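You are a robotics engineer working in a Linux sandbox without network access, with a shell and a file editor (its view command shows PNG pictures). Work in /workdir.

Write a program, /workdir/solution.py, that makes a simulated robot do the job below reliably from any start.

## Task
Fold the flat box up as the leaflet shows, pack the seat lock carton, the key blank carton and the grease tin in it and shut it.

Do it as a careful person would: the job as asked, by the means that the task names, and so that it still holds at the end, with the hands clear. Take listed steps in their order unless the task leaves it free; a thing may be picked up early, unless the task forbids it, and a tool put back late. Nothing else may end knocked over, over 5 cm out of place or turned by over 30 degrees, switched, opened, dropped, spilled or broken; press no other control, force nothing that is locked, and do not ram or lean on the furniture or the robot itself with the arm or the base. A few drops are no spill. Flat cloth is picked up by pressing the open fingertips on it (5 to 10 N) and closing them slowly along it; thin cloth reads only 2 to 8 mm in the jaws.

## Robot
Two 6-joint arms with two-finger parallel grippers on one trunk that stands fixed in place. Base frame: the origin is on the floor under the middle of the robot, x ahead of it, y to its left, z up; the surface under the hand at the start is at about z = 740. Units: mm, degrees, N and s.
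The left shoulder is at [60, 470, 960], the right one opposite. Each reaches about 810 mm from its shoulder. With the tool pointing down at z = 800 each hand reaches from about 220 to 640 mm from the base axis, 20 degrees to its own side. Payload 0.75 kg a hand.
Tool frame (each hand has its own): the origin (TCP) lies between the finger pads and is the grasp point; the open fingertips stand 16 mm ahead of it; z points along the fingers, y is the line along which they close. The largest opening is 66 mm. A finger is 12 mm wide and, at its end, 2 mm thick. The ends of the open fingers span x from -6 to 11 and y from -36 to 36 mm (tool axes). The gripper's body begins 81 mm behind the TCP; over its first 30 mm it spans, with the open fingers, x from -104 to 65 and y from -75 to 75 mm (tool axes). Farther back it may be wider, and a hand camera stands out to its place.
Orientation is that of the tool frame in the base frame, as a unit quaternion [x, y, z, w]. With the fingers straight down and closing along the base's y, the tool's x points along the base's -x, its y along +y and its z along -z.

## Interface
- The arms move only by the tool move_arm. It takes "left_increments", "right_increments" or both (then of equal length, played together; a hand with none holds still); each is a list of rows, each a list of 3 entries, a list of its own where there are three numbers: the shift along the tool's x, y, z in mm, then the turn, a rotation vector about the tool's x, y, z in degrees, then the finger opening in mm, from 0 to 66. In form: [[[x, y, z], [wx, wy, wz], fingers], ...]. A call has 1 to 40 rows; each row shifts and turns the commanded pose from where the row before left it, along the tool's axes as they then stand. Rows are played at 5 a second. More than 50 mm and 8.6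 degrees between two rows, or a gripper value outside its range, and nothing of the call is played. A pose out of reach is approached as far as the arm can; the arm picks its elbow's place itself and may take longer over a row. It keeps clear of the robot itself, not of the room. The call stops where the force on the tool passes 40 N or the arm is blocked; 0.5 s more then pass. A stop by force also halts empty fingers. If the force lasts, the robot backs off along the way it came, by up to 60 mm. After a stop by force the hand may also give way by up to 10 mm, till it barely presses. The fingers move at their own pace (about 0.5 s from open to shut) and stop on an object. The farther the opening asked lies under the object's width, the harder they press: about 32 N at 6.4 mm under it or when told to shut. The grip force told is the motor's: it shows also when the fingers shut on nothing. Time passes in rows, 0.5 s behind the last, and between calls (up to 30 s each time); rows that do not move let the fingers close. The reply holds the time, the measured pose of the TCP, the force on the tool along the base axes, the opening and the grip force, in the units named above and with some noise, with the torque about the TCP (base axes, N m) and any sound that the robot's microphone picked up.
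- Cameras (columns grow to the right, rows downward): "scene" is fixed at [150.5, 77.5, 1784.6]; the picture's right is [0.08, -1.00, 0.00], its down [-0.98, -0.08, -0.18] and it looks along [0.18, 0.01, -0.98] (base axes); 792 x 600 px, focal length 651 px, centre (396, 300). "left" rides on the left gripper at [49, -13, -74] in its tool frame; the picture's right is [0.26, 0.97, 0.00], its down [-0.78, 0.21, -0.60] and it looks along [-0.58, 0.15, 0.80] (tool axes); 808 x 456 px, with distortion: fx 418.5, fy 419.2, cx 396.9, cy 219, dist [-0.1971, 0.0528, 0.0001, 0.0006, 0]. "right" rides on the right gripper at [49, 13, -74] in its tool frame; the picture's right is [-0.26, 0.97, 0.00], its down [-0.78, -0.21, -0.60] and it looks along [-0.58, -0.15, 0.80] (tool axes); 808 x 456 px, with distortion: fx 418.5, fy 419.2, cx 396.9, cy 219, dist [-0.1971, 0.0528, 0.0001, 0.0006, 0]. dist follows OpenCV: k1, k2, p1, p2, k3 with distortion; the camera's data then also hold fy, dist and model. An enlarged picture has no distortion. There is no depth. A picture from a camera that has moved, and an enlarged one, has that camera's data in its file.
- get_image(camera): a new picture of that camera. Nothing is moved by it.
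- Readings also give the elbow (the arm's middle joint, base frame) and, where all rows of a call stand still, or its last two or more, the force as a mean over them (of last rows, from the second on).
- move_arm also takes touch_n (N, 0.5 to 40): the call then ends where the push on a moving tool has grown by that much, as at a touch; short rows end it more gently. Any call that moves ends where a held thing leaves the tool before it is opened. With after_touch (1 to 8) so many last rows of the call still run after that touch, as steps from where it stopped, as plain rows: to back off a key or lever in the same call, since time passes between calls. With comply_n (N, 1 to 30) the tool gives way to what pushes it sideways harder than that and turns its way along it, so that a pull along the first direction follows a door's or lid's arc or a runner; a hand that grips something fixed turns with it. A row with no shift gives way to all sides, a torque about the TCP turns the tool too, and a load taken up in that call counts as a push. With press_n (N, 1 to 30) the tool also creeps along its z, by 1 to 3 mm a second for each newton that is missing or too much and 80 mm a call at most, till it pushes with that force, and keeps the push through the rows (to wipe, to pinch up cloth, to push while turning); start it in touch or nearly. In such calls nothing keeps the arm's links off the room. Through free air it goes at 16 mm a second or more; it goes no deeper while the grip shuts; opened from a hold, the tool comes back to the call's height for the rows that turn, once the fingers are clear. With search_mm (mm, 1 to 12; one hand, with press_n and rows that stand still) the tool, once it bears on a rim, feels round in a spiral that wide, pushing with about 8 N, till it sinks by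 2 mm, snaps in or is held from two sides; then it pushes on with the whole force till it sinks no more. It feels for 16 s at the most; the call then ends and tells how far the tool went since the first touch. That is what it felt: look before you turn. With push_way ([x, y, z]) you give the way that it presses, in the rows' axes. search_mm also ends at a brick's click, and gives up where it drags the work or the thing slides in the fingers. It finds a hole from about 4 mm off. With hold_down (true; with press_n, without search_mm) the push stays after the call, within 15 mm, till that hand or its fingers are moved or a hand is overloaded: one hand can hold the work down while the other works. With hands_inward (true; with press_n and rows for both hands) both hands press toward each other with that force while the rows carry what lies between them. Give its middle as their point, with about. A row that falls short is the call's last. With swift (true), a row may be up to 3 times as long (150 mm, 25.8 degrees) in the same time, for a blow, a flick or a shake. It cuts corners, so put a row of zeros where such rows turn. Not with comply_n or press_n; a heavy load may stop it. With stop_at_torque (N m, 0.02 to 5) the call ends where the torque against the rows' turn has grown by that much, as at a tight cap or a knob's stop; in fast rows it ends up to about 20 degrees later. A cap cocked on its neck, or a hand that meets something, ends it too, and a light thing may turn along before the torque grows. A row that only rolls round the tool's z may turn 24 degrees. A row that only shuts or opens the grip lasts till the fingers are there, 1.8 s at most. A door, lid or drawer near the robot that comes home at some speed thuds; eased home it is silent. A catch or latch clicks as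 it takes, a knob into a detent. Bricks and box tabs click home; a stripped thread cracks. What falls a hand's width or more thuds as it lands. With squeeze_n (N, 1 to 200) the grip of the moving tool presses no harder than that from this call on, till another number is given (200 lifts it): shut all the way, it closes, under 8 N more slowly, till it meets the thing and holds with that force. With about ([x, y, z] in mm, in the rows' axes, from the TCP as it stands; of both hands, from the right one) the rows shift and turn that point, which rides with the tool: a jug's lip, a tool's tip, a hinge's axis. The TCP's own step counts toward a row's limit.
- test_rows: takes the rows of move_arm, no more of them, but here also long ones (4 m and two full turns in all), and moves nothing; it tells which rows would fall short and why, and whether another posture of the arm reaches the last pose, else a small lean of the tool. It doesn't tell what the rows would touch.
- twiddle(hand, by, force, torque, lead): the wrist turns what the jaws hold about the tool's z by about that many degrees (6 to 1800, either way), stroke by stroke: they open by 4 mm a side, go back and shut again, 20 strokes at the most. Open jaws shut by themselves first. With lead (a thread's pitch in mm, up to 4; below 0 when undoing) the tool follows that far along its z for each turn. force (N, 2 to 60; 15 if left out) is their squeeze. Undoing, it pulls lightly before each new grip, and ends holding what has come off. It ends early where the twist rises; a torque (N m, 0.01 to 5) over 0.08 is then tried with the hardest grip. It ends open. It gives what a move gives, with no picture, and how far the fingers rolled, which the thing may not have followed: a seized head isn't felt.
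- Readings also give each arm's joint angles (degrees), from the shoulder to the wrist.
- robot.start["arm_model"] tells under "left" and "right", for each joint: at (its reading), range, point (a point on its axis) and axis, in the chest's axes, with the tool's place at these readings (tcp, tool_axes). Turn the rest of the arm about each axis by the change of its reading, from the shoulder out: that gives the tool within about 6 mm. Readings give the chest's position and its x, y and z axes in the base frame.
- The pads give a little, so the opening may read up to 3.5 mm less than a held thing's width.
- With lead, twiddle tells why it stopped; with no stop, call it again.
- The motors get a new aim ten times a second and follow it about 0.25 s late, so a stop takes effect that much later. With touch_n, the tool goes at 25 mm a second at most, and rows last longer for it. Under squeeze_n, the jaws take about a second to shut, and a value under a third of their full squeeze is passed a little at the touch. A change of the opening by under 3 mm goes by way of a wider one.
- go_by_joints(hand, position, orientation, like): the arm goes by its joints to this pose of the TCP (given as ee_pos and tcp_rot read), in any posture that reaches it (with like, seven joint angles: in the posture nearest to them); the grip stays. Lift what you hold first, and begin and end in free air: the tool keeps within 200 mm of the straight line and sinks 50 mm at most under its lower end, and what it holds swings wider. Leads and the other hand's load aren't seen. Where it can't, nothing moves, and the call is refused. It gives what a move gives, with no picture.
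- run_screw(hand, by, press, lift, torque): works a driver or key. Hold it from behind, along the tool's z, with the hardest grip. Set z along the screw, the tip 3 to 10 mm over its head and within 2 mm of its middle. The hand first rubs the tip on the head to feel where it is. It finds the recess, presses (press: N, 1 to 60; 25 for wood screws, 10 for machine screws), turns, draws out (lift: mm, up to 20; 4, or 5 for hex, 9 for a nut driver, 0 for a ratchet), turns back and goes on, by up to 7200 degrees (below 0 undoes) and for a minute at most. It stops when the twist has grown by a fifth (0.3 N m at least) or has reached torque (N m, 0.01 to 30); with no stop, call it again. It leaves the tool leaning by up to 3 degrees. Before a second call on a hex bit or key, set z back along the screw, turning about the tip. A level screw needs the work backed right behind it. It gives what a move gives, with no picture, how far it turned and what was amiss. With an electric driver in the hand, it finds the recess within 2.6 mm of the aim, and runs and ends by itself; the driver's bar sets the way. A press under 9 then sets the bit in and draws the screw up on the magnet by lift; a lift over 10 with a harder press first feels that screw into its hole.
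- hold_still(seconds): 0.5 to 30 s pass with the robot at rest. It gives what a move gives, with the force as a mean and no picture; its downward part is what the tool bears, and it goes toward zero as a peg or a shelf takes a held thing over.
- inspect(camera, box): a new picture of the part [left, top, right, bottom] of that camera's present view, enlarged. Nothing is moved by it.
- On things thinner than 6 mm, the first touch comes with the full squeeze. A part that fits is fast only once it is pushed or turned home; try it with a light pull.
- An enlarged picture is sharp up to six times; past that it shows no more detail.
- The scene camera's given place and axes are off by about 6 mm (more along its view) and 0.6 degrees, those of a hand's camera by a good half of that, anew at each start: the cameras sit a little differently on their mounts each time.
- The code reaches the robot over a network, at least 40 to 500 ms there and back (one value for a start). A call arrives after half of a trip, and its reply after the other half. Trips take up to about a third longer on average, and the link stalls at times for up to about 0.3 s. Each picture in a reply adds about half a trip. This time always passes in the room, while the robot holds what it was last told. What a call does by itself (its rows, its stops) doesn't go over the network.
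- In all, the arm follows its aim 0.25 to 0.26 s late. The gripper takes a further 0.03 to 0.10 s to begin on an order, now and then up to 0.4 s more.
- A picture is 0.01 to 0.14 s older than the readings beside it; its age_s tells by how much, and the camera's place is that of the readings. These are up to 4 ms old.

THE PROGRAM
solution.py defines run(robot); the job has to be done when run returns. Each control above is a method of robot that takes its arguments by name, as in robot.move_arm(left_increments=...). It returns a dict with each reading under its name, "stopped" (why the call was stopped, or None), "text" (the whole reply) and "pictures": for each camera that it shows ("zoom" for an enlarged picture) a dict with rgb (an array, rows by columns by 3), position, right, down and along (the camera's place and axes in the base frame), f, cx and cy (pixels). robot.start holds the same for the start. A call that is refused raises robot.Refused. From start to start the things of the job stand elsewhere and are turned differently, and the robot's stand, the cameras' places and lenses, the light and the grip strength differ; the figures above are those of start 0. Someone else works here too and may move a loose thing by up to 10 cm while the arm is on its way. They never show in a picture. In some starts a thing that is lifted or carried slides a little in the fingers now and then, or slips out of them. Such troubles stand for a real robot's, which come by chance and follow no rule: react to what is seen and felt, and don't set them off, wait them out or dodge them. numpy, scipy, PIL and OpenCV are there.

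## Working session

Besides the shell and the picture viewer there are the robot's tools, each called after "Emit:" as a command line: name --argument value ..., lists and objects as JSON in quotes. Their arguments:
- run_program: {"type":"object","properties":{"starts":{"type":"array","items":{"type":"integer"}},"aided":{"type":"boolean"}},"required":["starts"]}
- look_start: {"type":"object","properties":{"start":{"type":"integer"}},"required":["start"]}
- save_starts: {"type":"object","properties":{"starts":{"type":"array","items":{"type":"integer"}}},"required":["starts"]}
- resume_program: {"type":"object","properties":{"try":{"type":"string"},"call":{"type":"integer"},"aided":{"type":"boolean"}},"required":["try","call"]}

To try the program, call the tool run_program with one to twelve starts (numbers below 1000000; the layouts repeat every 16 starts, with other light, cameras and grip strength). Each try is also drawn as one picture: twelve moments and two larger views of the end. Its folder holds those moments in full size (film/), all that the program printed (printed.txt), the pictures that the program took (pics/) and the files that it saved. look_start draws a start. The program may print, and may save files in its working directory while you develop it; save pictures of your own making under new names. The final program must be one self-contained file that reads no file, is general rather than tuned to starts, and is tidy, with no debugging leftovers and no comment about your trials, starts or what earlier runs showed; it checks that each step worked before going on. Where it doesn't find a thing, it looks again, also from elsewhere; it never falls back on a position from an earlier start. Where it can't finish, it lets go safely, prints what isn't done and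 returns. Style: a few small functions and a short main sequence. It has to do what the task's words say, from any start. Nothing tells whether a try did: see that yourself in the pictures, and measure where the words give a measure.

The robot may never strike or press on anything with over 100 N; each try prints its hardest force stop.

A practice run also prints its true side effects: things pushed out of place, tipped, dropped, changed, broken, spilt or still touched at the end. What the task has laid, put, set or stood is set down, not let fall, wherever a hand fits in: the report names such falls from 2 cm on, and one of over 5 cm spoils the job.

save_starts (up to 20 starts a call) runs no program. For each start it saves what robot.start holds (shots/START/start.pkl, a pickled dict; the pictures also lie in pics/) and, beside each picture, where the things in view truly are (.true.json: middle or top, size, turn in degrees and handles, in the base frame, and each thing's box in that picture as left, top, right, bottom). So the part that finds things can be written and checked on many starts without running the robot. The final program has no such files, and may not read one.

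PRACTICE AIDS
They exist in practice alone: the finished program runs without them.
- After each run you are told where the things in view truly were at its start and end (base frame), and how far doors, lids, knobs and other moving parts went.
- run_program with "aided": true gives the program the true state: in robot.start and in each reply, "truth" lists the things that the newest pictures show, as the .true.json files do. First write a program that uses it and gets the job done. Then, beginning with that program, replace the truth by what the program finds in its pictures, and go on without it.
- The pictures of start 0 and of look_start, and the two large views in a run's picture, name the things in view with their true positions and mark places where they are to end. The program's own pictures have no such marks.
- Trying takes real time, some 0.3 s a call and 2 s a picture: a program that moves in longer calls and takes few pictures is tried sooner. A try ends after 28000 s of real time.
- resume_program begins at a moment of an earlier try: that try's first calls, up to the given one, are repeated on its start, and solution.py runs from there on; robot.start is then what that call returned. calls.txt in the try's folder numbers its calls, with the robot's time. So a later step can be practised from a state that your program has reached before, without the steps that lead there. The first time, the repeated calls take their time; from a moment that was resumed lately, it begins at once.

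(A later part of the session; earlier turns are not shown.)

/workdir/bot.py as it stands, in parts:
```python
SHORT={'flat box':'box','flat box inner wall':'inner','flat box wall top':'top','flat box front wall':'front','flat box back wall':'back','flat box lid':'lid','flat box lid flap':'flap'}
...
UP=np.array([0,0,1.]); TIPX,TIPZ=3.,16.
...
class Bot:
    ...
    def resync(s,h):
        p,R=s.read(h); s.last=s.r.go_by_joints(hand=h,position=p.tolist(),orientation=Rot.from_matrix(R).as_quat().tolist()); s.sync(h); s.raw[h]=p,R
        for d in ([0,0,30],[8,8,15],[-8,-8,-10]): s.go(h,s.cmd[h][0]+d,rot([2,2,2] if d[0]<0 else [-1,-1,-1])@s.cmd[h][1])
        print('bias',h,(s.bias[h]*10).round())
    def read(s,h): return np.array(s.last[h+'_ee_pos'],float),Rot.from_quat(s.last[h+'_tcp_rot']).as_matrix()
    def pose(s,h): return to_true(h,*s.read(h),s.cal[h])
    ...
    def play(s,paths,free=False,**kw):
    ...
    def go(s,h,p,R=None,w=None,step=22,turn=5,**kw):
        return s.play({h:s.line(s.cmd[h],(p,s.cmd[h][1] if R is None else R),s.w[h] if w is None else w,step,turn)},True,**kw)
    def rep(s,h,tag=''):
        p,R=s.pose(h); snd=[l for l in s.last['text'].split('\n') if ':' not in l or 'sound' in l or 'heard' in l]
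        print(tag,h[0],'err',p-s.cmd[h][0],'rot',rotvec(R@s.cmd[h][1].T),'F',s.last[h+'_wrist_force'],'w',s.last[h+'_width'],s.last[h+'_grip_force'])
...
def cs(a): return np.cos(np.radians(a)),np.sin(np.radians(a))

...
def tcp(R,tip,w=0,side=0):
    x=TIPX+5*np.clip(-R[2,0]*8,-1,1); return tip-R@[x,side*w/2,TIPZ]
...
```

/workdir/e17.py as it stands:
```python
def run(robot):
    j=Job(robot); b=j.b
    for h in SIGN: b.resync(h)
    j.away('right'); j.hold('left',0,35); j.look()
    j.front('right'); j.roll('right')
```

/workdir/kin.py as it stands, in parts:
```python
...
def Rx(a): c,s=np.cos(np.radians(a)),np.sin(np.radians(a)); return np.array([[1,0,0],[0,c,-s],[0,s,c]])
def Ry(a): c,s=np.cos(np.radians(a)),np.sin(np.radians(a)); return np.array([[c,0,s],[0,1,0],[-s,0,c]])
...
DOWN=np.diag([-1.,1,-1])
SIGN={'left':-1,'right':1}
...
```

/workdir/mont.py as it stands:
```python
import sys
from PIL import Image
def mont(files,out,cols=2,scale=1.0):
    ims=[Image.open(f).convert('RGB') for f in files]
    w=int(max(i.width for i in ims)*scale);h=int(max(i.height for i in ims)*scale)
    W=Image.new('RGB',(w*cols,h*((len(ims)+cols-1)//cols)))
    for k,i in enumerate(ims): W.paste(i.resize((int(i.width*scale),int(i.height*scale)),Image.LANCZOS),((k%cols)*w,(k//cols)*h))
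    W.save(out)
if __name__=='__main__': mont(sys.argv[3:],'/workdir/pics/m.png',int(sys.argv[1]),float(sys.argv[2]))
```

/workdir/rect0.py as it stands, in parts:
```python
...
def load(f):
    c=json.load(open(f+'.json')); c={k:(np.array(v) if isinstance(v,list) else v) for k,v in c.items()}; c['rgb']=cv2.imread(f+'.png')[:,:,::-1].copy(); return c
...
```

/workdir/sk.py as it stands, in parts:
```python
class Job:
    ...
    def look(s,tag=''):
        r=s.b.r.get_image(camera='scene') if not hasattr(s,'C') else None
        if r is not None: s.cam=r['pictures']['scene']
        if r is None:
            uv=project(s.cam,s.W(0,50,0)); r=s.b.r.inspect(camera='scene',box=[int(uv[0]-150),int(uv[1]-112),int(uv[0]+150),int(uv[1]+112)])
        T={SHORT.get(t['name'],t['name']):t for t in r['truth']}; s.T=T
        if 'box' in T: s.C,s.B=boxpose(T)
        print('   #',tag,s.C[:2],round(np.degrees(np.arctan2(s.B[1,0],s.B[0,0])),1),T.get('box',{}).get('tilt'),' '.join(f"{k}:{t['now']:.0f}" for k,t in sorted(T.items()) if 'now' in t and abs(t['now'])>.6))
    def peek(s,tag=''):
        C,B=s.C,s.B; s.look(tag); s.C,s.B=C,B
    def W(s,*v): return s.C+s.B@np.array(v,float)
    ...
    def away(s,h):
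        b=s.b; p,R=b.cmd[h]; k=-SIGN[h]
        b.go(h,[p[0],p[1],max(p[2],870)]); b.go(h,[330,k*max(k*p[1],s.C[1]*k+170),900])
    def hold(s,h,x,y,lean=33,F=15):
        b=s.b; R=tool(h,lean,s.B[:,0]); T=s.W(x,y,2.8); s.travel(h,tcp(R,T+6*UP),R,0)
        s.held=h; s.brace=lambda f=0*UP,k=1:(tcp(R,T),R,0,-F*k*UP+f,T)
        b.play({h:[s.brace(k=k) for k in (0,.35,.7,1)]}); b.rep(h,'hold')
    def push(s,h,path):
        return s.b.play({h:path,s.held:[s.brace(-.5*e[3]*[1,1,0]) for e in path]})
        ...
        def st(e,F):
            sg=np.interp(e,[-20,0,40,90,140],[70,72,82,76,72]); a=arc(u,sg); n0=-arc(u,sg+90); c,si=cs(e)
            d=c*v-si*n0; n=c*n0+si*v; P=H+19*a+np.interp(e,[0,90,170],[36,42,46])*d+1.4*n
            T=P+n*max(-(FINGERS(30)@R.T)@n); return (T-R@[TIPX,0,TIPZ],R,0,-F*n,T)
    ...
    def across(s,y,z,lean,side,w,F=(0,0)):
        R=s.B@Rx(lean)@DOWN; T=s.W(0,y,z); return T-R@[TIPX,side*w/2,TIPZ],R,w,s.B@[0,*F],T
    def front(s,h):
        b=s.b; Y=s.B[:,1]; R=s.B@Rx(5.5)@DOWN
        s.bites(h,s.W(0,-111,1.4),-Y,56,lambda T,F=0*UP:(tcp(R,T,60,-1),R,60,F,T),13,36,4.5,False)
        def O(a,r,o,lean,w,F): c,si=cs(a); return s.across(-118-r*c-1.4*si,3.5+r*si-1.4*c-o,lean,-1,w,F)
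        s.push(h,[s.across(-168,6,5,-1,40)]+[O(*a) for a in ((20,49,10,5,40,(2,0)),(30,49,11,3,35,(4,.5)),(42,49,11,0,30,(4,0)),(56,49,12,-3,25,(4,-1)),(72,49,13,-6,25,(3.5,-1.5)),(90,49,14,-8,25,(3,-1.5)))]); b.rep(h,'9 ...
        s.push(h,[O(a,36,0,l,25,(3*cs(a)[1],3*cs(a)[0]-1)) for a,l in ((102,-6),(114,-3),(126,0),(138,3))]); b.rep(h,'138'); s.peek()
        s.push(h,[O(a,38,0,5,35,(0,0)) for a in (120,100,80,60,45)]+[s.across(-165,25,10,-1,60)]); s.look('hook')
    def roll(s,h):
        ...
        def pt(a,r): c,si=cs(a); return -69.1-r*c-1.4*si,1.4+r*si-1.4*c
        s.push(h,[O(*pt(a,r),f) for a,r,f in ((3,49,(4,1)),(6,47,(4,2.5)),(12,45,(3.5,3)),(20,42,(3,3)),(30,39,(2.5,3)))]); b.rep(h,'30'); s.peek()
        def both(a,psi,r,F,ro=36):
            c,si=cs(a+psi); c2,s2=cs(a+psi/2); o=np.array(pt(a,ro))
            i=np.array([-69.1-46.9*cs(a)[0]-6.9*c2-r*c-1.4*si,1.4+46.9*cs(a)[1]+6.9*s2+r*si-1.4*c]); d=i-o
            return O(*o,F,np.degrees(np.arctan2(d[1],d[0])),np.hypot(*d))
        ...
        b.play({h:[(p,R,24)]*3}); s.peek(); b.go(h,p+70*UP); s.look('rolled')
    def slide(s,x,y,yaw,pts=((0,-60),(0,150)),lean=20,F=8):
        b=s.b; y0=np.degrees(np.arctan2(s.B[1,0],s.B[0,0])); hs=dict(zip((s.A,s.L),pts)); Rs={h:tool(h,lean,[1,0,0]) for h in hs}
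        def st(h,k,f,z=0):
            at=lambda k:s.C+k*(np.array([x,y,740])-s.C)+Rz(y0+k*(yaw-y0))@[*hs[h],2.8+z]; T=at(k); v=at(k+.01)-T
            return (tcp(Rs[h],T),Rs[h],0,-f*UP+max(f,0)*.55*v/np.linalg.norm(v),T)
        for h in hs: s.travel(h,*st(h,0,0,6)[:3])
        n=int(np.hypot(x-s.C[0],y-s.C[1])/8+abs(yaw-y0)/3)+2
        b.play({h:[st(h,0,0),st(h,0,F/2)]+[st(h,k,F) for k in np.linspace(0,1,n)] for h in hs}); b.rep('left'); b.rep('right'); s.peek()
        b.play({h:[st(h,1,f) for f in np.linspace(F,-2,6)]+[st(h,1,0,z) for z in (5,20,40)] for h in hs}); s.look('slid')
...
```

Emit:
resume_program --try "026_start0" --call 84 --aided true

```text
start 0: the program ran to its end; ended at 191 s after 75 calls; force stops 0; side effects: spares box is still touched; picture: runs/031_start0/film.png
truly, at the start (base frame, mm): flat box middle [374.0, 86.0, 741.0], turned 9.0 degrees; seat lock carton middle [328.0, -274.0, 751.0], turned -96.0 degrees; flat box inside top [374.0, 88.0, 743.0], turned 9.0 degrees; key blank carton middle [487.0, -122.0, 749.0], turned 166.0 degrees; grease tin middle [358.0, 450.0, 750.0], turned -23.0 degrees; flat box inner wall middle [397.0, -58.0, 741.0], turned to 0.0 degrees (shut 90.0, open 0.0); flat box wall top middle [393.0, -32.0, 741.0], turned to -0.0 degrees (shut 90.0, open 0.0); flat box left front ear middle [285.0, -24.0, 741.0], turned to -0.0 degrees (shut 90.0, open 0.0); flat box front wall middle [389.0, -5.0, 741.0], turned to -0.0 degrees (shut 90.0, open 0.0); flat box lid middle [345.0, 264.0, 741.0], turned to 0.0 degrees (shut 90.0, open 0.0); flat box back wall middle [359.0, 178.0, 741.0], turned to -0.0 degrees (shut 90.0, open 0.0); flat box left side middle [270.0, 70.0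, 741.0], turned to -0.0 degrees (shut 90.0, open 0.0); flat box right front ear middle [493.0, 9.0, 741.0], turned to -0.0 degrees (shut 90.0, open 0.0); flat box right lid wing middle [438.0, 282.0, 741.0], turned to 0.0 degrees (shut 90.0, open 0.0); flat box left lid wing middle [251.0, 252.0, 741.0], turned to 0.0 degrees (shut 90.0, open 0.0); flat box right back ear middle [463.0, 194.0, 741.0], turned to 0.0 degrees (shut 90.0, open 0.0)
truly, at the end (base frame, mm): flat box middle [375.0, 28.0, 741.0], turned -4.0 degrees; seat lock carton middle [328.0, -274.0, 751.0], turned -96.0 degrees; flat box inside top [375.0, 30.0, 743.0], turned -4.0 degrees; key blank carton middle [498.0, -154.0, 749.0], turned -154.0 degrees; grease tin middle [358.0, 450.0, 750.0], turned -23.0 degrees; flat box inner wall middle [364.0, -118.0, 742.0], turned to 0.9 degrees (shut 90.0, open 0.0); flat box wall top middle [366.0, -91.0, 742.0], turned to 0.2 degrees (shut 90.0, open 0.0); flat box back wall middle [382.0, 121.0, 741.0], turned to 0.0 degrees (shut 90.0, open 0.0); flat box front wall middle [368.0, -64.0, 741.0], turned to -0.0 degrees (shut 90.0, open 0.0); flat box right back ear middle [449.0, 98.0, 773.0], turned to 69.0 degrees (shut 90.0, open 0.0); flat box right front ear middle [435.0, -53.0, 774.0], turned to 68.8 degrees (shut 90.0, open 0.0); flat box left back ear middle [315.0, 107.0, 772.0], turned to 70.7 degrees (shut 90.0, open 0.0); flat box right side middle [466.0, 21.0, 763.0], turned to 65.5 degrees (shut 90.0, open 0.0); flat box left side middle [286.0, 35.0, 764.0], turned to 70.8 degrees (shut 90.0, open 0.0); flat box left front ear middle [306.0, -42.0, 773.0], turned to 71.3 degrees (shut 90.0, open 0.0); flat box lid middle [388.0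, 208.0, 742.0], turned to -0.0 degrees (shut 90.0, open 0.0)
truly, parts that move: flat box inner wall turns from 90 (shut) to 0 (open) degrees: 0 at the start, 0 to 2.5 on the way, 0.9 at the end; flat box wall top turns from 90 (shut) to 0 (open) degrees: -0 at the start, -0 to 2.4 on the way, 0.2 at the end; flat box left front ear turns from 90 (shut) to 0 (open) degrees: -0 at the start, -0 to 78.7 on the way, 71.3 at the end; flat box front wall turns from 90 (shut) to 0 (open) degrees: -0 at the start, -0.1 to 2.4 on the way, -0 at the end; flat box lid turns from 90 (shut) to 0 (open) degrees: 0 at the start, -0.1 to 0 on the way, -0 at the end; flat box back wall turns from 90 (shut) to 0 (open) degrees: -0 at the start, -0 to 0.2 on the way, 0 at the end; flat box left side turns from 90 (shut) to 0 (open) degrees: -0 at the start, -0 to 74 on the way, 70.8 at the end; flat box right front ear turns from 90 (shut) to 0 (open) degrees: -0 at the start, -0 to 69.2 on the way, 68.8 at the end
   # start [394.3  19.9] 2.7 0 bear+:69 bear-:71 fear+:69 fear-:71 side+:66 side-:65
bias left [ 0.  8.  5. -0. -2. -1.]
bias right [ 1.  7.  5. -3.  1.  3.]
hold l err [ 0.1 -0.7  0.7] rot [-0.  -0.1  0.1] F [-1.8, 2.8, 22.5] w 0.0 25.0
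   #  [393.3  20.8] 2.6 0 bear+:69 bear-:71 fear+:69 fear-:71 side+:66 side-:65
tilt 5.5 lean 0
down tip [ 0.1 -6.4  0. ] lift 0.4 [0.2, 0.1, 0.0] grip 0.8 [2.5, 1.8, 13.3]
edge tip [-0.  -0.2 -0. ] lift 0.4 [0.2, 0.1, 0.0] grip 7.2 [-7.5, -20.5, 8.5]
z0 tip [ 0.  -0.1  0.1] lift 0.4 [0.2, 0.1, 0.0] grip 7.7 [-5.1, -19.6, 4.6]
z1 tip [ 0.1 -0.   0.1] lift 0.4 [0.2, 0.1, -0.0] grip 7.6 [-4.2, -17.9, -1.7]
z3 tip [0.3 0.  1.5] lift 2.0 [1.1, 0.1, -0.0] grip 7.4 [0.1, -14.0, -8.0]
z6 tip [1.6 0.2 3.7] lift 4.2 [2.4, 0.1, -0.0] grip 9.1 [6.6, -8.5, -8.2]
tilt 0 lean 0
down tip [-0.8 -5.2  2.7] lift 1.5 [-0.1, 1.2, 0.8] grip 0.1 [-4.3, -5.6, 16.1]
edge tip [1.  0.  2.3] lift 1.2 [-0.1, 0.8, 0.8] grip 4.9 [-7.7, -20.3, 8.7]
z0 tip [1.2 0.1 2.4] lift 1.4 [-0.0, 0.9, 0.8] grip 7.0 [-11.4, -25.3, 5.2]
z1 tip [1.7 0.  2.5] lift 1.5 [-0.0, 0.9, 0.9] grip 8.8 [2.1, -12.2, -0.6]
z3 tip [ 2.1 -0.1  2.7] lift 1.8 [0.1, 1.0, 0.9] grip 7.4 [7.5, -6.1, -7.5]
z6 tip [2.8 0.8 6.6] lift 4.1 [-0.0, 2.4, 2.5] grip 7.2 [1.9, -9.6, -7.3]
tilt 5.5 lean 25
down tip [ 3.3 -7.9  2.6] lift 2.0 [0.1, 1.1, 1.1] grip 0.9 [-4.3, -4.8, 11.8]
edge tip [ 3.4 -0.1  2.6] lift 2.0 [0.1, 1.1, 1.1] grip 6.9 [-6.9, -20.9, 7.8]
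z0 tip [3.8 0.2 2.5] lift 1.9 [0.1, 1.1, 1.0] grip 7.9 [-6.8, -20.3, 5.8]
z1 tip [3.9 0.3 2.7] lift 2.3 [0.3, 1.1, 1.0] grip 7.7 [-2.3, -16.0, 0.7]
z3 tip [4.  0.3 3.1] lift 2.4 [0.4, 1.1, 1.0] grip 7.5 [1.0, -14.4, -6.1]
z6 tip [4.2 0.4 4.8] lift 4.3 [1.5, 1.1, 1.0] grip 7.4 [3.0, -9.6, -9.9]
  NOTE stopped in row 2 (right hand): the held thing left the tool; the commanded pose is now the measured one
tilt -3 lean 25
down tip [10.  -2.8  7.5] lift 1.5 [-0.1, 1.0, 1.0] grip 0.1 [0.7, -2.1, 13.0]
edge tip [-11.5  33.9   6.7] lift 1.7 [0.0, 1.0, 1.0] grip 0.1 [-5.2, -7.7, 4.4]
z0 tip [-10.6  34.7   6.9] lift 1.7 [0.0, 1.0, 1.0] grip 0.2 [-3.2, -6.0, 2.1]
z1 tip [-10.   34.9   7.2] lift 1.7 [0.0, 1.0, 1.0] grip 0.0 [1.1, 1.0, -3.6]
z3 tip [-9.8 37.  12.7] lift 1.7 [0.0, 1.0, 1.0] grip 0.1 [3.6, 6.9, -6.6]
z6 tip [-9.4 37.9 15.5] lift 1.7 [0.0, 1.0, 1.0] grip 0.1 [4.6, 8.7, -6.9]
```

```bash
cd /workdir; ls runs/031_start0/pics | grep png | head -8; P=runs/031_start0/pics; python3 - <<'E'
import json,glob
for f in sorted(glob.glob('/workdir/runs/031_start0/pics/*zoom.json'))[:8]:
    d=json.load(open(f)); print(f[-14:],d.get('camera'),d.get('position'))
E
```

```text
110_scene.png
125_zoom.png
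130_zoom.png
132_zoom.png
134_zoom.png
136_zoom.png
138_zoom.png
140_zoom.png
/125_zoom.json None [150.5, 77.5, 1784.6]
/130_zoom.json None [359.7, -122.9, 836.1]
/132_zoom.json None [360.3, -115.4, 836.5]
/134_zoom.json None [150.5, 77.5, 1784.6]
/136_zoom.json None [150.5, 77.5, 1784.6]
/138_zoom.json None [360.6, -115.0, 838.2]
/140_zoom.json None [361.8, -115.0, 840.3]
/146_zoom.json None [150.5, 77.5, 1784.6]
```

```bash
cd /workdir; P=runs/031_start0/pics; python3 mont.py 2 0.8 $P/130_zoom.png $P/132_zoom.png $P/138_zoom.png $P/140_zoom.png
```

```text
(no output)
```

View /workdir/pics/m.png

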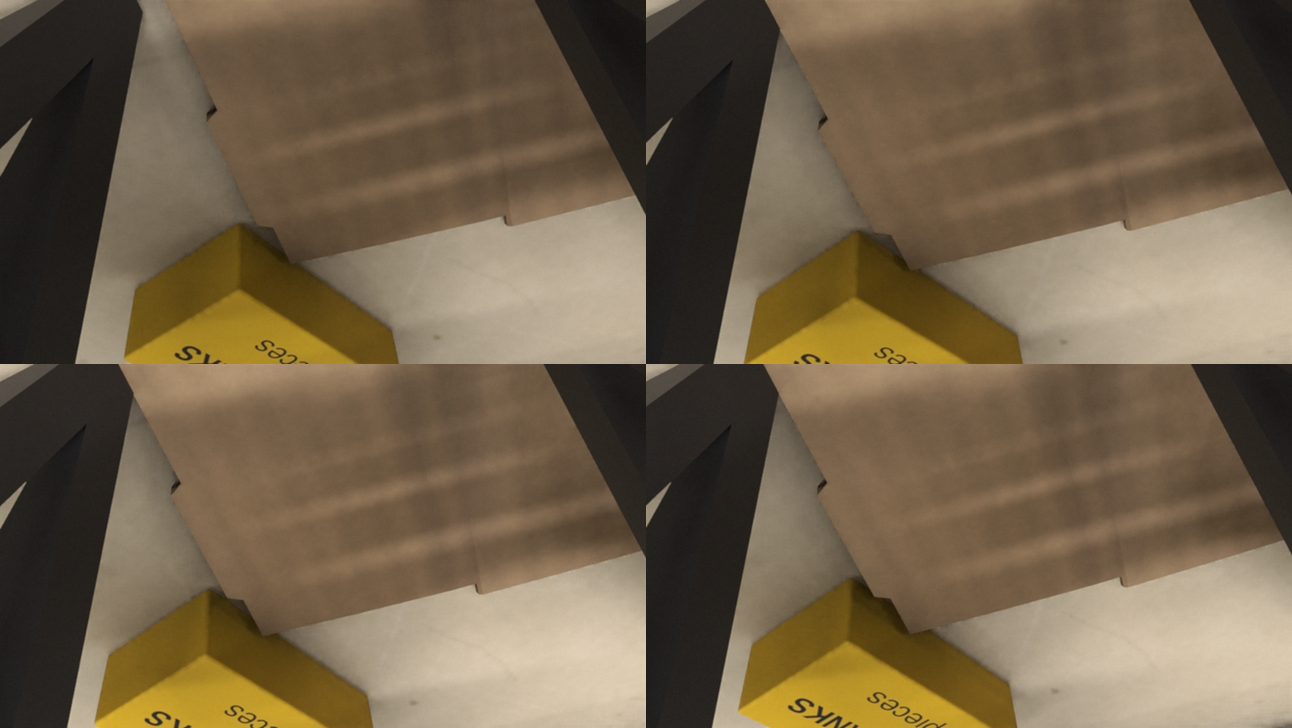

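```bash
cd /workdir; cat > e20.py <<'E'
def run(robot):
    j=Job(robot); b=j.b
    for h in SIGN: b.resync(h)
    j.away('right'); j.hold('left',0,35); h='right'
    for n in range(18):
        tilt,lean,N,zs=((6,0,13,(3.5,9,14)),(9,0,13,(0,1,3,6,10,14)),(9,25,13,(3.5,9,14)),(9,0,8,(3.5,9,14)),(14,0,13,(3.5,9,14)),(9,25,9,(0,1,3,6,10,14)))[n%6]
        if n%6==0: j.look()
        u=-j.B[:,1]; E=j.W(0,-167,0)
        R=j.B@Rx(tilt)@Ry(-lean)@DOWN; st=lambda T,F=0*UP:(tcp(R,T,60,-1),R,60,F,T); T0=E+6*u
        b.go(h,*st(E-6*u+14*UP)[:3]); b.play({h:[st(E-6*u+7*UP),st(E-6*u+3*UP),st(E-6*u+2*UP,-2*UP),st(E-6*u+8*UP),st(T0+12*UP),st(T0+5*UP)]})
        j.push(h,[st(T0),st(T0,-4*UP),st(T0-3*u,-4*UP-2*u),st(T0-6*u,-4*UP-4*u),st(T0-6*u,-3*UP-N*.6*u),st(T0-6*u,-3*UP-N*u)])
        def tip(): p,R=b.pose(h); return j.B.T@(p+R@[TIPX,-b.last[h+'_width']/2,TIPZ]-E)
        t0=tip(); g0=b.last[h+'_grip_force']
        j.push(h,[st(E+z*UP,-N*u) for z in zs])
        T={SHORT.get(t['name'],t['name']):t for t in robot.inspect(camera='scene',box=[420,200,560,305])['truth']}
        a=[T.get(k,{}).get('now',np.nan) for k in ('front','top','inner')]
        print(tilt,lean,N,len(zs),t0,g0,'->',tip(),'lift %.1f'%(np.sin(np.radians(np.cumsum(a)))@[47,7,44]),a,b.last[h+'_grip_force'])
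        j.push(h,[st(E+14*UP,-N/2*u),st(E+14*UP),st(E+15*u+14*UP)])
E
./mk sk.py e20.py
```

```text
(no output)
```

Emit:
resume_program --try "026_start0" --call 84 --aided true

```text
start 0: the program ran to its end; ended at 292 s after 125 calls; force stops 0; side effects: spares box is still touched; picture: runs/032_start0/film.png
truly, at the start (base frame, mm): flat box middle [374.0, 86.0, 741.0], turned 9.0 degrees; seat lock carton middle [328.0, -274.0, 751.0], turned -96.0 degrees; flat box inside top [374.0, 88.0, 743.0], turned 9.0 degrees; key blank carton middle [487.0, -122.0, 749.0], turned 166.0 degrees; grease tin middle [358.0, 450.0, 750.0], turned -23.0 degrees; flat box inner wall middle [397.0, -58.0, 741.0], turned to 0.0 degrees (shut 90.0, open 0.0); flat box wall top middle [393.0, -32.0, 741.0], turned to -0.0 degrees (shut 90.0, open 0.0); flat box left front ear middle [285.0, -24.0, 741.0], turned to -0.0 degrees (shut 90.0, open 0.0); flat box front wall middle [389.0, -5.0, 741.0], turned to -0.0 degrees (shut 90.0, open 0.0); flat box lid middle [345.0, 264.0, 741.0], turned to 0.0 degrees (shut 90.0, open 0.0); flat box back wall middle [359.0, 178.0, 741.0], turned to -0.0 degrees (shut 90.0, open 0.0); flat box left side middle [270.0, 70.0, 741.0], turned to -0.0 degrees (shut 90.0, open 0.0); flat box right front ear middle [493.0, 9.0, 741.0], turned to -0.0 degrees (shut 90.0, open 0.0); flat box right lid wing middle [438.0, 282.0, 741.0], turned to 0.0 degrees (shut 90.0, open 0.0); flat box left lid wing middle [251.0, 252.0, 741.0], turned to 0.0 degrees (shut 90.0, open 0.0); flat box right back ear middle [463.0, 194.0, 741.0], turned to 0.0 degrees (shut 90.0, open 0.0)
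truly, at the end (base frame, mm): flat box middle [399.0, 23.0, 741.0], turned 6.0 degrees; seat lock carton middle [328.0, -274.0, 751.0], turned -96.0 degrees; flat box inside top [399.0, 25.0, 743.0], turned 6.0 degrees; key blank carton middle [498.0, -154.0, 749.0], turned -154.0 degrees; flat box inner wall middle [413.0, -122.0, 743.0], turned to 1.0 degrees (shut 90.0, open 0.0); flat box wall top middle [411.0, -96.0, 742.0], turned to 0.9 degrees (shut 90.0, open 0.0); flat box back wall middle [390.0, 116.0, 742.0], turned to 0.3 degrees (shut 90.0, open 0.0); flat box front wall middle [408.0, -69.0, 742.0], turned to 0.3 degrees (shut 90.0, open 0.0); flat box right back ear middle [460.0, 105.0, 773.0], turned to 69.1 degrees (shut 90.0, open 0.0); flat box left back ear middle [324.0, 91.0, 773.0], turned to 70.7 degrees (shut 90.0, open 0.0); flat box right side middle [490.0, 32.0, 763.0], turned to 65.5 degrees (shut 90.0, open 0.0); flat box left side middle [308.0, 15.0, 763.0], turned to 65.2 degrees (shut 90.0, open 0.0); flat box left front ear middle [340.0, -58.0, 774.0], turned to 71.1 degrees (shut 90.0, open 0.0); flat box right front ear middle [473.0, -46.0, 774.0], turned to 69.0 degrees (shut 90.0, open 0.0); flat box lid middle [382.0, 203.0, 742.0], turned to -0.3 degrees (shut 90.0, open 0.0); flat box right lid wing middle [476.0, 215.0, 742.0], turned to 0.3 degrees (shut 90.0, open 0.0)
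truly, parts that move: flat box inner wall turns from 90 (shut) to 0 (open) degrees: 0 at the start, -0.1 to 4.5 on the way, 1 at the end; flat box wall top turns from 90 (shut) to 0 (open) degrees: -0 at the start, -0.1 to 5 on the way, 0.9 at the end; flat box left front ear turns from 90 (shut) to 0 (open) degrees: -0 at the start, -0 to 71.4 on the way, 71.1 at the end; flat box front wall turns from 90 (shut) to 0 (open) degrees: -0 at the start, -0 to 4.5 on the way, 0.3 at the end; flat box lid turns from 90 (shut) to 0 (open) degrees: 0 at the start, -0.3 to 0 on the way, -0.3 at the end; flat box back wall turns from 90 (shut) to 0 (open) degrees: -0 at the start, -0 to 0.3 on the way, 0.3 at the end; flat box left side turns from 90 (shut) to 0 (open) degrees: -0 at the start, -0 to 65.3 on the way, 65.2 at the end; flat box right front ear turns from 90 (shut) to 0 (open) degrees: -0 at the start, -0 to 69.2 on the way, 69 at the end
   # start [394.3  19.9] 2.7 0 bear+:69 bear-:71 fear+:69 fear-:71 side+:66 side-:65
bias left [ 1.  8.  6. -1. -3. -1.]
bias right [ 0.  6.  7. -1. -1.  0.]
hold l err [ 0.5 -0.6  0.9] rot [-0.  -0.1 -0.1] F [-3.8, 4.4, 19.3] w 0.0 24.8
   #  [393.4  20.2] 2.7 0 bear+:69 bear-:71 fear+:69 fear-:71 side+:66 side-:65
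6 0 13 3 [-0.3  0.1  0.2] 7.5 -> [-0.4  1.2 14.1] lift 14.2 [3.9, 4.8, 4.4] 6.2
9 0 13 6 [-0.4  0.4  0.1] 7.4 -> [ 0.5  1.3 12.8] lift 12.7 [3.1, 4.7, 4.3] 7.1
9 25 13 3 [4.3 0.1 2.9] 6.5 -> [ 5.6  1.6 15.9] lift 13.1 [3.4, 4.6, 4.3] 6.0
9 0 8 3 [-1.1  1.1  0.3] 3.8 -> [-0.9  1.8 12.2] lift 12.1 [4.2, 3.2, 2.7] 4.0
14 0 13 3 [-1.6  0.9  0.5] 6.0 -> [-1.6  2.1 13.9] lift 14.0 [3.6, 5.0, 4.5] 5.9
9 25 9 6 [4.1 0.3 2.8] 3.9 -> [ 4.3  1.1 14.8] lift 11.8 [3.6, 3.6, 3.2] 4.6
   #  [396.1  20.9] 3.5 0 bear+:69 bear-:71 fear+:69 fear-:71 inner:1 side+:66 side-:65 top:1
6 0 13 3 [-0.5  0.2  0.1] 6.9 -> [ 0.   1.4 13.5] lift 13.2 [3.4, 4.7, 4.3] 6.8
9 0 13 6 [0.4 0.4 0.2] 6.4 -> [ 0.2  1.4 13.4] lift 13.7 [3.6, 4.8, 4.4] 6.5
9 25 13 3 [5.  0.  2.7] 7.0 -> [ 6.3  1.2 14.8] lift 12.9 [3.4, 4.5, 4.1] 6.5
9 0 8 3 [-0.6  0.6  0.2] 3.8 -> [-0.2  1.5 12.7] lift 13.1 [4.5, 3.6, 3.0] 4.2
14 0 13 3 [-1.   0.8  0.2] 6.6 -> [-1.   1.8 13.2] lift 12.6 [2.9, 4.8, 4.5] 6.4
9 25 9 6 [4.4 0.6 2.8] 4.3 -> [ 4.8  1.6 14.7] lift 11.7 [3.2, 4.0, 3.6] 5.4
   #  [397.7  22. ] 4.4 0 bear+:69 bear-:71 fear+:69 fear-:71 inner:1 side+:66 side-:65 top:1
6 0 13 3 [-0.7 -0.2  0.2] 6.4 -> [-0.5  1.1 12.9] lift 14.0 [3.7, 4.9, 4.4] 6.2
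9 0 13 6 [-1.4  0.3  0.4] 5.9 -> [-1.1  0.9 12.2] lift 12.3 [3.5, 4.1, 3.6] 6.5
9 25 13 3 [3.8 0.  2.9] 7.4 -> [ 6.2  1.5 15.7] lift 13.0 [3.4, 4.5, 4.2] 7.1
9 0 8 3 [-0.9  1.   0.4] 3.4 -> [-0.8  1.6 12.3] lift 11.9 [4.0, 3.3, 2.8] 4.2
14 0 13 3 [-1.4  0.8  0.6] 6.4 -> [-1.1  2.  13.2] lift 12.7 [3.0, 4.8, 4.4] 5.6
9 25 9 6 [4.8 0.9 2.8] 3.5 -> [ 5.1  1.4 15.1] lift 12.5 [3.9, 3.8, 3.3] 4.6
```

```bash
cd /workdir
sed -i 's/R=s.B@Rx(5.5)@DOWN/R=s.B@Rx(8)@DOWN/' sk.py; ./mk sk.py e17.py
```

```text
(no output)
```

Emit:
resume_program --try "026_start0" --call 84 --aided true

```text
start 0: the program ran to its end; ended at 183 s after 50 calls; force stops 0; side effects: none; picture: runs/033_start0/film.png
truly, at the start (base frame, mm): flat box middle [374.0, 86.0, 741.0], turned 9.0 degrees; seat lock carton middle [328.0, -274.0, 751.0], turned -96.0 degrees; flat box inside top [374.0, 88.0, 743.0], turned 9.0 degrees; key blank carton middle [487.0, -122.0, 749.0], turned 166.0 degrees; grease tin middle [358.0, 450.0, 750.0], turned -23.0 degrees; flat box inner wall middle [397.0, -58.0, 741.0], turned to 0.0 degrees (shut 90.0, open 0.0); flat box wall top middle [393.0, -32.0, 741.0], turned to -0.0 degrees (shut 90.0, open 0.0); flat box left front ear middle [285.0, -24.0, 741.0], turned to -0.0 degrees (shut 90.0, open 0.0); flat box front wall middle [389.0, -5.0, 741.0], turned to -0.0 degrees (shut 90.0, open 0.0); flat box lid middle [345.0, 264.0, 741.0], turned to 0.0 degrees (shut 90.0, open 0.0); flat box back wall middle [359.0, 178.0, 741.0], turned to -0.0 degrees (shut 90.0, open 0.0); flat box left side middle [270.0, 70.0, 741.0], turned to -0.0 degrees (shut 90.0, open 0.0); flat box right front ear middle [493.0, 9.0, 741.0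], turned to -0.0 degrees (shut 90.0, open 0.0); flat box right lid wing middle [438.0, 282.0, 741.0], turned to 0.0 degrees (shut 90.0, open 0.0); flat box left lid wing middle [251.0, 252.0, 741.0], turned to 0.0 degrees (shut 90.0, open 0.0); flat box right back ear middle [463.0, 194.0, 741.0], turned to 0.0 degrees (shut 90.0, open 0.0)
truly, at the end (base frame, mm): flat box middle [388.0, 13.0, 770.0], turned 4.0 degrees; seat lock carton middle [328.0, -274.0, 751.0], turned -96.0 degrees; flat box inside top [388.0, 15.0, 771.0], turned 4.0 degrees; key blank carton middle [498.0, -154.0, 749.0], turned -154.0 degrees; flat box inner wall middle [394.0, -39.0, 841.0], turned to 29.6 degrees (shut 90.0, open 0.0); flat box wall top middle [396.0, -63.0, 831.0], turned to 54.9 degrees (shut 90.0, open 0.0); flat box front wall middle [395.0, -60.0, 806.0], turned to 66.2 degrees (shut 90.0, open 0.0); flat box right front ear middle [455.0, -43.0, 812.0], turned to 86.0 degrees (shut 90.0, open 0.0); flat box right back ear middle [448.0, 97.0, 784.0], turned to 69.2 degrees (shut 90.0, open 0.0); flat box left front ear middle [333.0, -53.0, 815.0], turned to 85.8 degrees (shut 90.0, open 0.0); flat box back wall middle [381.0, 104.0, 754.0], turned to 4.2 degrees (shut 90.0, open 0.0); flat box left back ear middle [318.0, 86.0, 787.0], turned to 70.8 degrees (shut 90.0, open 0.0); flat box right side middle [477.0, 24.0, 790.0], turned to 71.4 degrees (shut 90.0, open 0.0); flat box lid middle [374.0, 191.0, 748.0], turned to 3.7 degrees (shut 90.0, open 0.0); flat box left side middle [300.0, 10.0, 794.0], turned to 71.7 degrees (shut 90.0, open 0.0); flat box right lid wing middle [468.0, 201.0, 746.0], turned to 0.8 degrees (shut 90.0, open 0.0)
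truly, parts that move: flat box inner wall turns from 90 (shut) to 0 (open) degrees: 0 at the start, 0 to 29.6 on the way, 29.6 at the end; flat box wall top turns from 90 (shut) to 0 (open) degrees: -0 at the start, -0 to 109.2 on the way, 54.9 at the end; flat box left front ear turns from 90 (shut) to 0 (open) degrees: -0 at the start, -0 to 105.5 on the way, 85.8 at the end; flat box front wall turns from 90 (shut) to 0 (open) degrees: -0 at the start, -0 to 85.2 on the way, 66.2 at the end; flat box lid turns from 90 (shut) to 0 (open) degrees: 0 at the start, -0.2 to 3.7 on the way, 3.7 at the end; flat box back wall turns from 90 (shut) to 0 (open) degrees: -0 at the start, -0.2 to 4.2 on the way, 4.2 at the end; flat box left side turns from 90 (shut) to 0 (open) degrees: -0 at the start, -0 to 71.7 on the way, 71.7 at the end; flat box right front ear turns from 90 (shut) to 0 (open) degrees: -0 at the start, -0 to 105.9 on the way, 86 at the end
 6.7
bite1 r err [-5.  16.3  4.1] rot [ 1.8 -0.3  0.5] F [1.9, -3.3, -4.5] w 60.7 2.1
   #  [393.6  20.8] 2.7 0 bear+:69 bear-:71 fear+:69 fear-:71 front:11 inner:24 side+:66 side-:65 top:27
   #  [393.9  20.1] 2.8 0 bear+:69 bear-:71 fear+:69 fear-:71 inner:9 side+:66 side-:65 top:10
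90 r err [ 2.9 -0.5  1.2] rot [ 0.5 -0.2 -0.4] F [-8.2, -13.5, 3.3] w 25.5 1.4
   #  [394.4  20.8] 3.1 0 bear+:69 bear-:71 fear+:69 fear-:71 front:6 inner:29 side+:66 side-:65 top:57
138 r err [ 2.8 -3.1 -0.3] rot [-0.1  0.1 -0.1] F [11.7, 10.0, -2.0] w 25.5 1.4
   #  [394.2  21.9] 3.0 0 bear+:69 bear-:71 fear+:79 fear-:79 front:1 inner:25 side+:66 side-:65 top:109
   # hook [394.2  21.1] 3.0 0 bear+:69 bear-:71 fear+:69 fear-:71 front:1 inner:12 side+:66 side-:65 top:54
under r err [-0.8  2.7  1.3] rot [ 0.2 -0.1  0.1] F [-6.8, -4.9, 3.5] w 65.5 0.0
   #  [394.2  21.1] 3.0 0 bear+:69 bear-:71 fear+:69 fear-:71 front:1 inner:12 side+:66 side-:65 top:54
30 r err [ 5.3 -9.1 -3.2] rot [-0.2  0.8 -1.1] F [-1.4, -7.7, -9.0] w 65.9 1.4
   #  [394.6  20.5] 3.1 0 bear+:69 bear-:71 fear+:69 fear-:71 front:21 inner:12 side+:66 side-:65 top:54
62 r err [10.7 -6.6  7.4] rot [ 0.7  0.  -1.7] F [-5.3, -10.9, 3.5] w 47.7 6.4
   #  [397.6  22.2] 4.6 0 bear+:69 bear-:71 fear+:72 fear-:72 front:56 inner:12 side+:64 side-:65 top:46
80 r err [10.3 -1.7 10.6] rot [ 1.3 -0.5 -1.2] F [-5.8, -10.6, 13.2] w 47.7 6.8
   #  [397.6  22.3] 4.7 0 bear+:69 bear-:71 fear+:88 fear-:88 front:76 inner:11 side+:64 side-:65 top:45
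88 r err [10.1 -2.2 13.7] rot [ 1.3 -1.  -1. ] F [-8.0, -11.3, 19.6] w 47.0 17.9
   #  [397.6  22.3] 4.7 0 bear+:69 bear-:71 fear+:99 fear-:99 front:81 inner:17 side+:66 side-:66 top:49
135 r err [ 9.9  5.  26.1] rot [ 2.3 -1.4 -0.9] F [-11.5, -14.4, 26.8] w 46.6 30.5
   #  [397.7  22.5] 4.5 0 bear+:69 bear-:71 fear+:106 fear-:106 front:85 inner:19 side+:66 side-:67 top:47
172 r err [ 9.4 10.2 32.9] rot [ 2.9 -2.3 -1. ] F [-11.5, -14.6, 29.2] w 46.2 29.8
   #  [397.9  22.7] 4.5 0 bear+:69 bear-:71 fear+:103 fear-:103 front:80 inner:27 side+:70 side-:71 top:52
squeeze r err [ 9.5 10.3 32.7] rot [ 2.5 -2.2 -0.8] F [-11.7, -13.4, 27.4] w 46.2 30.0
   #  [397.9  22.7] 4.5 0 bear+:69 bear-:71 fear+:104 fear-:103 front:80 inner:28 side+:70 side-:71 top:52
   #  [397.9  22.8] 4.5 0 bear+:69 bear-:71 fear+:103 fear-:103 front:79 inner:28 side+:71 side-:71 top:52
   # rolled [388.2  12.4] 4.5 11 back:4 bear+:69 bear-:71 fear+:86 fear-:86 front:66 inner:30 lid:4 side+:71 side-:72 top:55 wing+:1
```

```bash
cd /workdir; python3 - <<'E'
s=open('sk.py').read()
i=s.index("        def both("); j=s.index("    def slide(")
s=s[:i]+'''        s.push(h,[O(*pt(a,37),(2.5*cs(a)[1]+1,3*cs(a)[0]),l) for a,l in ((42,32),(54,28),(66,24),(78,20))]); b.rep(h,'78'); s.peek()
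        s.push(h,[O(*pt(a,37),lean=20) for a in (64,50,36)]+[O(-112,24,lean=20),O(-124,26,lean=20),O(-130,45,lean=20),O(-138,66,lean=22),O(-146,84,lean=25),O(-175,90,lean=25,w=52),O(-182,70,lean=25,w=52),O(-178,56,lean=25,w=52)]); s.look('raised')
        def I(a,eta,r,lean,gap,F):
            c,si=cs(a+eta); c2,s2=cs(a+min(.8*eta,90)); y=-69.1-46.9*cs(a)[0]-6.9*c2-r*c-1.4*si; z=1.4+46.9*cs(a)[1]+6.9*s2+r*si-1.4*c
            w=((y+69.1)*cs(a)[1]+(z-1.4)*cs(a)[0]+1.4+gap)/cs(a+lean-90)[0]
            return s.across(y,z,lean,1,min(w,52),(F*si,F*c))
        s.push(h,[I(*a) for a in ((36,62,36,25,20,0),(44,72,36,25,15,1),(52,81,36,25,10,1.5),(60,90,37,24,6,2),(68,102,37,20,4,3))]); b.rep(h,'68'); s.peek()
        s.push(h,[I(*a) for a in ((72,107,37,18,3,4),(75,112,37,17,2,5))]); b.rep(h,'75'); s.peek()
        g=s.held; b.play({g:[s.brace(k=k) for k in (.6,.2,-.1)]}); p,R=b.cmd[g]; b.go(g,p+70*UP+50*s.B[:,1])
        b.play({h:[I(*a) for a in ((79,118,36,13,1,5),(82,125,36,9,0,5))]}); b.rep(h,'125'); s.peek()
        b.play({h:[I(*a) for a in ((85,132,35,7,0,5),(87,140,35,5,0,4))]}); b.rep(h,'140'); s.peek()
        b.play({h:[I(*a) for a in ((90,150,34,3,0,3),(90,160,34,1,0,2),(90,172,34,0,0,1))]}); b.rep(h,'172'); s.peek()
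        p,R=b.cmd[h]; b.play({h:[(p,R,0)]*3}); b.rep(h,'squeeze'); s.peek()
        b.play({h:[(p,R,24)]*3}); s.peek(); b.go(h,p+70*UP); s.look('rolled')
'''+s[j:]
open('sk.py','w').write(s)
E
./mk sk.py e17.py
```

```text
(no output)
```

Emit:
resume_program --try "026_start0" --call 84 --aided true

```text
start 0: the program ran to its end; ended at 192 s after 54 calls; force stops 0; side effects: none; picture: runs/034_start0/film.png
truly, at the start (base frame, mm): flat box middle [374.0, 86.0, 741.0], turned 9.0 degrees; seat lock carton middle [328.0, -274.0, 751.0], turned -96.0 degrees; flat box inside top [374.0, 88.0, 743.0], turned 9.0 degrees; key blank carton middle [487.0, -122.0, 749.0], turned 166.0 degrees; grease tin middle [358.0, 450.0, 750.0], turned -23.0 degrees; flat box inner wall middle [397.0, -58.0, 741.0], turned to 0.0 degrees (shut 90.0, open 0.0); flat box wall top middle [393.0, -32.0, 741.0], turned to -0.0 degrees (shut 90.0, open 0.0); flat box left front ear middle [285.0, -24.0, 741.0], turned to -0.0 degrees (shut 90.0, open 0.0); flat box front wall middle [389.0, -5.0, 741.0], turned to -0.0 degrees (shut 90.0, open 0.0); flat box lid middle [345.0, 264.0, 741.0], turned to 0.0 degrees (shut 90.0, open 0.0); flat box back wall middle [359.0, 178.0, 741.0], turned to -0.0 degrees (shut 90.0, open 0.0); flat box left side middle [270.0, 70.0, 741.0], turned to -0.0 degrees (shut 90.0, open 0.0); flat box right front ear middle [493.0, 9.0, 741.0], turned to -0.0 degrees (shut 90.0, open 0.0); flat box right lid wing middle [438.0, 282.0, 741.0], turned to 0.0 degrees (shut 90.0, open 0.0); flat box left lid wing middle [251.0, 252.0, 741.0], turned to 0.0 degrees (shut 90.0, open 0.0); flat box right back ear middle [463.0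, 194.0, 741.0], turned to 0.0 degrees (shut 90.0, open 0.0)
truly, at the end (base frame, mm): flat box middle [397.0, 39.0, 742.0], turned 5.0 degrees; seat lock carton middle [328.0, -274.0, 751.0], turned -96.0 degrees; flat box inside top [397.0, 41.0, 743.0], turned 5.0 degrees; key blank carton middle [498.0, -154.0, 749.0], turned -154.0 degrees; grease tin middle [358.0, 450.0, 750.0], turned -23.0 degrees; flat box inner wall middle [404.0, -45.0, 806.0], turned to 16.0 degrees (shut 90.0, open 0.0); flat box wall top middle [404.0, -57.0, 782.0], turned to 50.4 degrees (shut 90.0, open 0.0); flat box front wall middle [403.0, -44.0, 760.0], turned to 52.7 degrees (shut 90.0, open 0.0); flat box left back ear middle [326.0, 108.0, 772.0], turned to 70.5 degrees (shut 90.0, open 0.0); flat box right front ear middle [464.0, -24.0, 773.0], turned to 84.3 degrees (shut 90.0, open 0.0); flat box right back ear middle [457.0, 119.0, 772.0], turned to 68.9 degrees (shut 90.0, open 0.0); flat box back wall middle [390.0, 132.0, 742.0], turned to -0.0 degrees (shut 90.0, open 0.0); flat box left front ear middle [341.0, -34.0, 773.0], turned to 84.2 degrees (shut 90.0, open 0.0); flat box left side middle [308.0, 32.0, 764.0], turned to 70.8 degrees (shut 90.0, open 0.0); flat box right side middle [486.0, 46.0, 764.0], turned to 70.3 degrees (shut 90.0, open 0.0); flat box lid middle [383.0, 219.0, 741.0], turned to 0.0 degrees (shut 90.0, open 0.0)
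truly, parts that move: flat box inner wall turns from 90 (shut) to 0 (open) degrees: 0 at the start, 0 to 35.8 on the way, 16 at the end; flat box wall top turns from 90 (shut) to 0 (open) degrees: -0 at the start, -0 to 101.9 on the way, 50.4 at the end; flat box left front ear turns from 90 (shut) to 0 (open) degrees: -0 at the start, -0 to 141.7 on the way, 84.2 at the end; flat box front wall turns from 90 (shut) to 0 (open) degrees: -0 at the start, -0 to 92.9 on the way, 52.7 at the end; flat box lid turns from 90 (shut) to 0 (open) degrees: 0 at the start, -0.2 to 0 on the way, 0 at the end; flat box back wall turns from 90 (shut) to 0 (open) degrees: -0 at the start, -0 to 0.2 on the way, -0 at the end; flat box left side turns from 90 (shut) to 0 (open) degrees: -0 at the start, -0 to 87.6 on the way, 70.8 at the end; flat box right front ear turns from 90 (shut) to 0 (open) degrees: -0 at the start, -0 to 141.8 on the way, 84.3 at the end
side-:65 top:9
90 r err [ 3.4 -0.7  0.7] rot [ 0.3 -0.2 -0.4] F [-7.4, -13.6, 2.8] w 25.9 1.2
   #  [394.3  20. ] 3.0 0 bear+:69 bear-:71 fear+:69 fear-:71 front:6 inner:36 side+:66 side-:65 top:50
138 r err [ 3.5 -3.4  0.2] rot [-0.2  0.  -0.4] F [12.0, 9.3, -2.4] w 25.5 1.8
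   #  [394.4  21.1] 2.8 0 bear+:69 bear-:71 fear+:78 fear-:78 front:1 inner:32 side+:66 side-:65 top:102
   # hook [394.4  20.3] 2.8 0 bear+:69 bear-:71 fear+:69 fear-:71 front:1 inner:16 side+:66 side-:65 top:50
under r err [-1.5  3.4  0.9] rot [-0.  -0.1 -0. ] F [-6.4, -6.4, 3.6] w 65.9 0.1
   #  [394.4  20.3] 2.8 0 bear+:69 bear-:71 fear+:69 fear-:71 front:1 inner:16 side+:66 side-:65 top:50
30 r err [ 4.4 -8.4 -3.6] rot [-0.4  0.7 -1. ] F [-2.2, -8.6, -9.3] w 65.9 0.7
   #  [394.9  20.8] 3.1 0 bear+:69 bear-:71 fear+:69 fear-:71 front:20 inner:16 side+:66 side-:65 top:51
78 r err [ 6.7  2.1 10.4] rot [ 1.1 -0.6 -1.2] F [-7.2, -12.2, 9.3] w 65.9 0.7
   #  [396.9  22. ] 4.1 0 bear+:69 bear-:71 fear+:94 fear-:94 front:80 inner:15 side+:65 side-:65 top:43
   # raised [396.8  21.8] 3.9 0 bear+:69 bear-:71 fear+:69 fear-:71 front:38 inner:15 side+:65 side-:65 top:43
68 r err [0.1 4.5 4.5] rot [ 0.8 -0.3 -0.6] F [-6.6, -5.5, 8.3] w 49.2 1.3
   #  [397.   21.8] 4.0 0 bear+:69 bear-:71 fear+:117 fear-:117 front:81 inner:19 side+:71 side-:71 top:65
75 r err [0.  8.1 6.1] rot [ 1.1 -0.5 -0.4] F [-5.9, -2.8, 11.2] w 46.2 3.0
   #  [397.   21.8] 4.0 0 bear+:69 bear-:71 fear+:138 fear-:138 front:92 inner:21 side+:83 side-:83 top:66
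125 r err [ 1.4  5.6 16.5] rot [ 1.3 -0.8  0. ] F [-12.6, -12.3, 23.2] w 40.3 5.5
   #  [398.   20.5] 4.4 0 bear+:69 bear-:71 fear+:141 fear-:141 front:93 inner:22 side+:85 side-:85 top:67
140 r err [ 4.   7.4 25.7] rot [ 2.2 -1.4  0.3] F [-15.0, -15.4, 26.8] w 38.1 19.7
   #  [400.1  22.5] 5.1 0 bear+:69 bear-:71 fear+:141 fear-:141 front:93 inner:25 side+:86 side-:86 top:65
172 r err [ 6.7 15.6 35.5] rot [ 3.6 -2.5 -0. ] F [-11.8, -12.5, 28.6] w 28.5 32.3
   #  [402.1  26.5] 5.4 0 bear+:69 bear-:71 fear+:141 fear-:141 front:93 inner:24 side+:86 side-:86 top:66
squeeze r err [ 6.7 15.5 35.5] rot [ 3.4 -2.4 -0.2] F [-12.5, -13.5, 27.3] w 28.5 32.1
   #  [402.3  26.5] 5.4 0 bear+:69 bear-:71 fear+:141 fear-:141 front:92 inner:24 side+:86 side-:86 top:66
   #  [402.6  26.7] 5.3 0 bear+:69 bear-:71 fear+:142 fear-:142 front:92 inner:20 side+:88 side-:88 top:71
   # rolled [396.8  39. ] 4.4 0 bear+:69 bear-:70 fear+:84 fear-:84 front:53 inner:16 side+:70 side-:71 top:50
```

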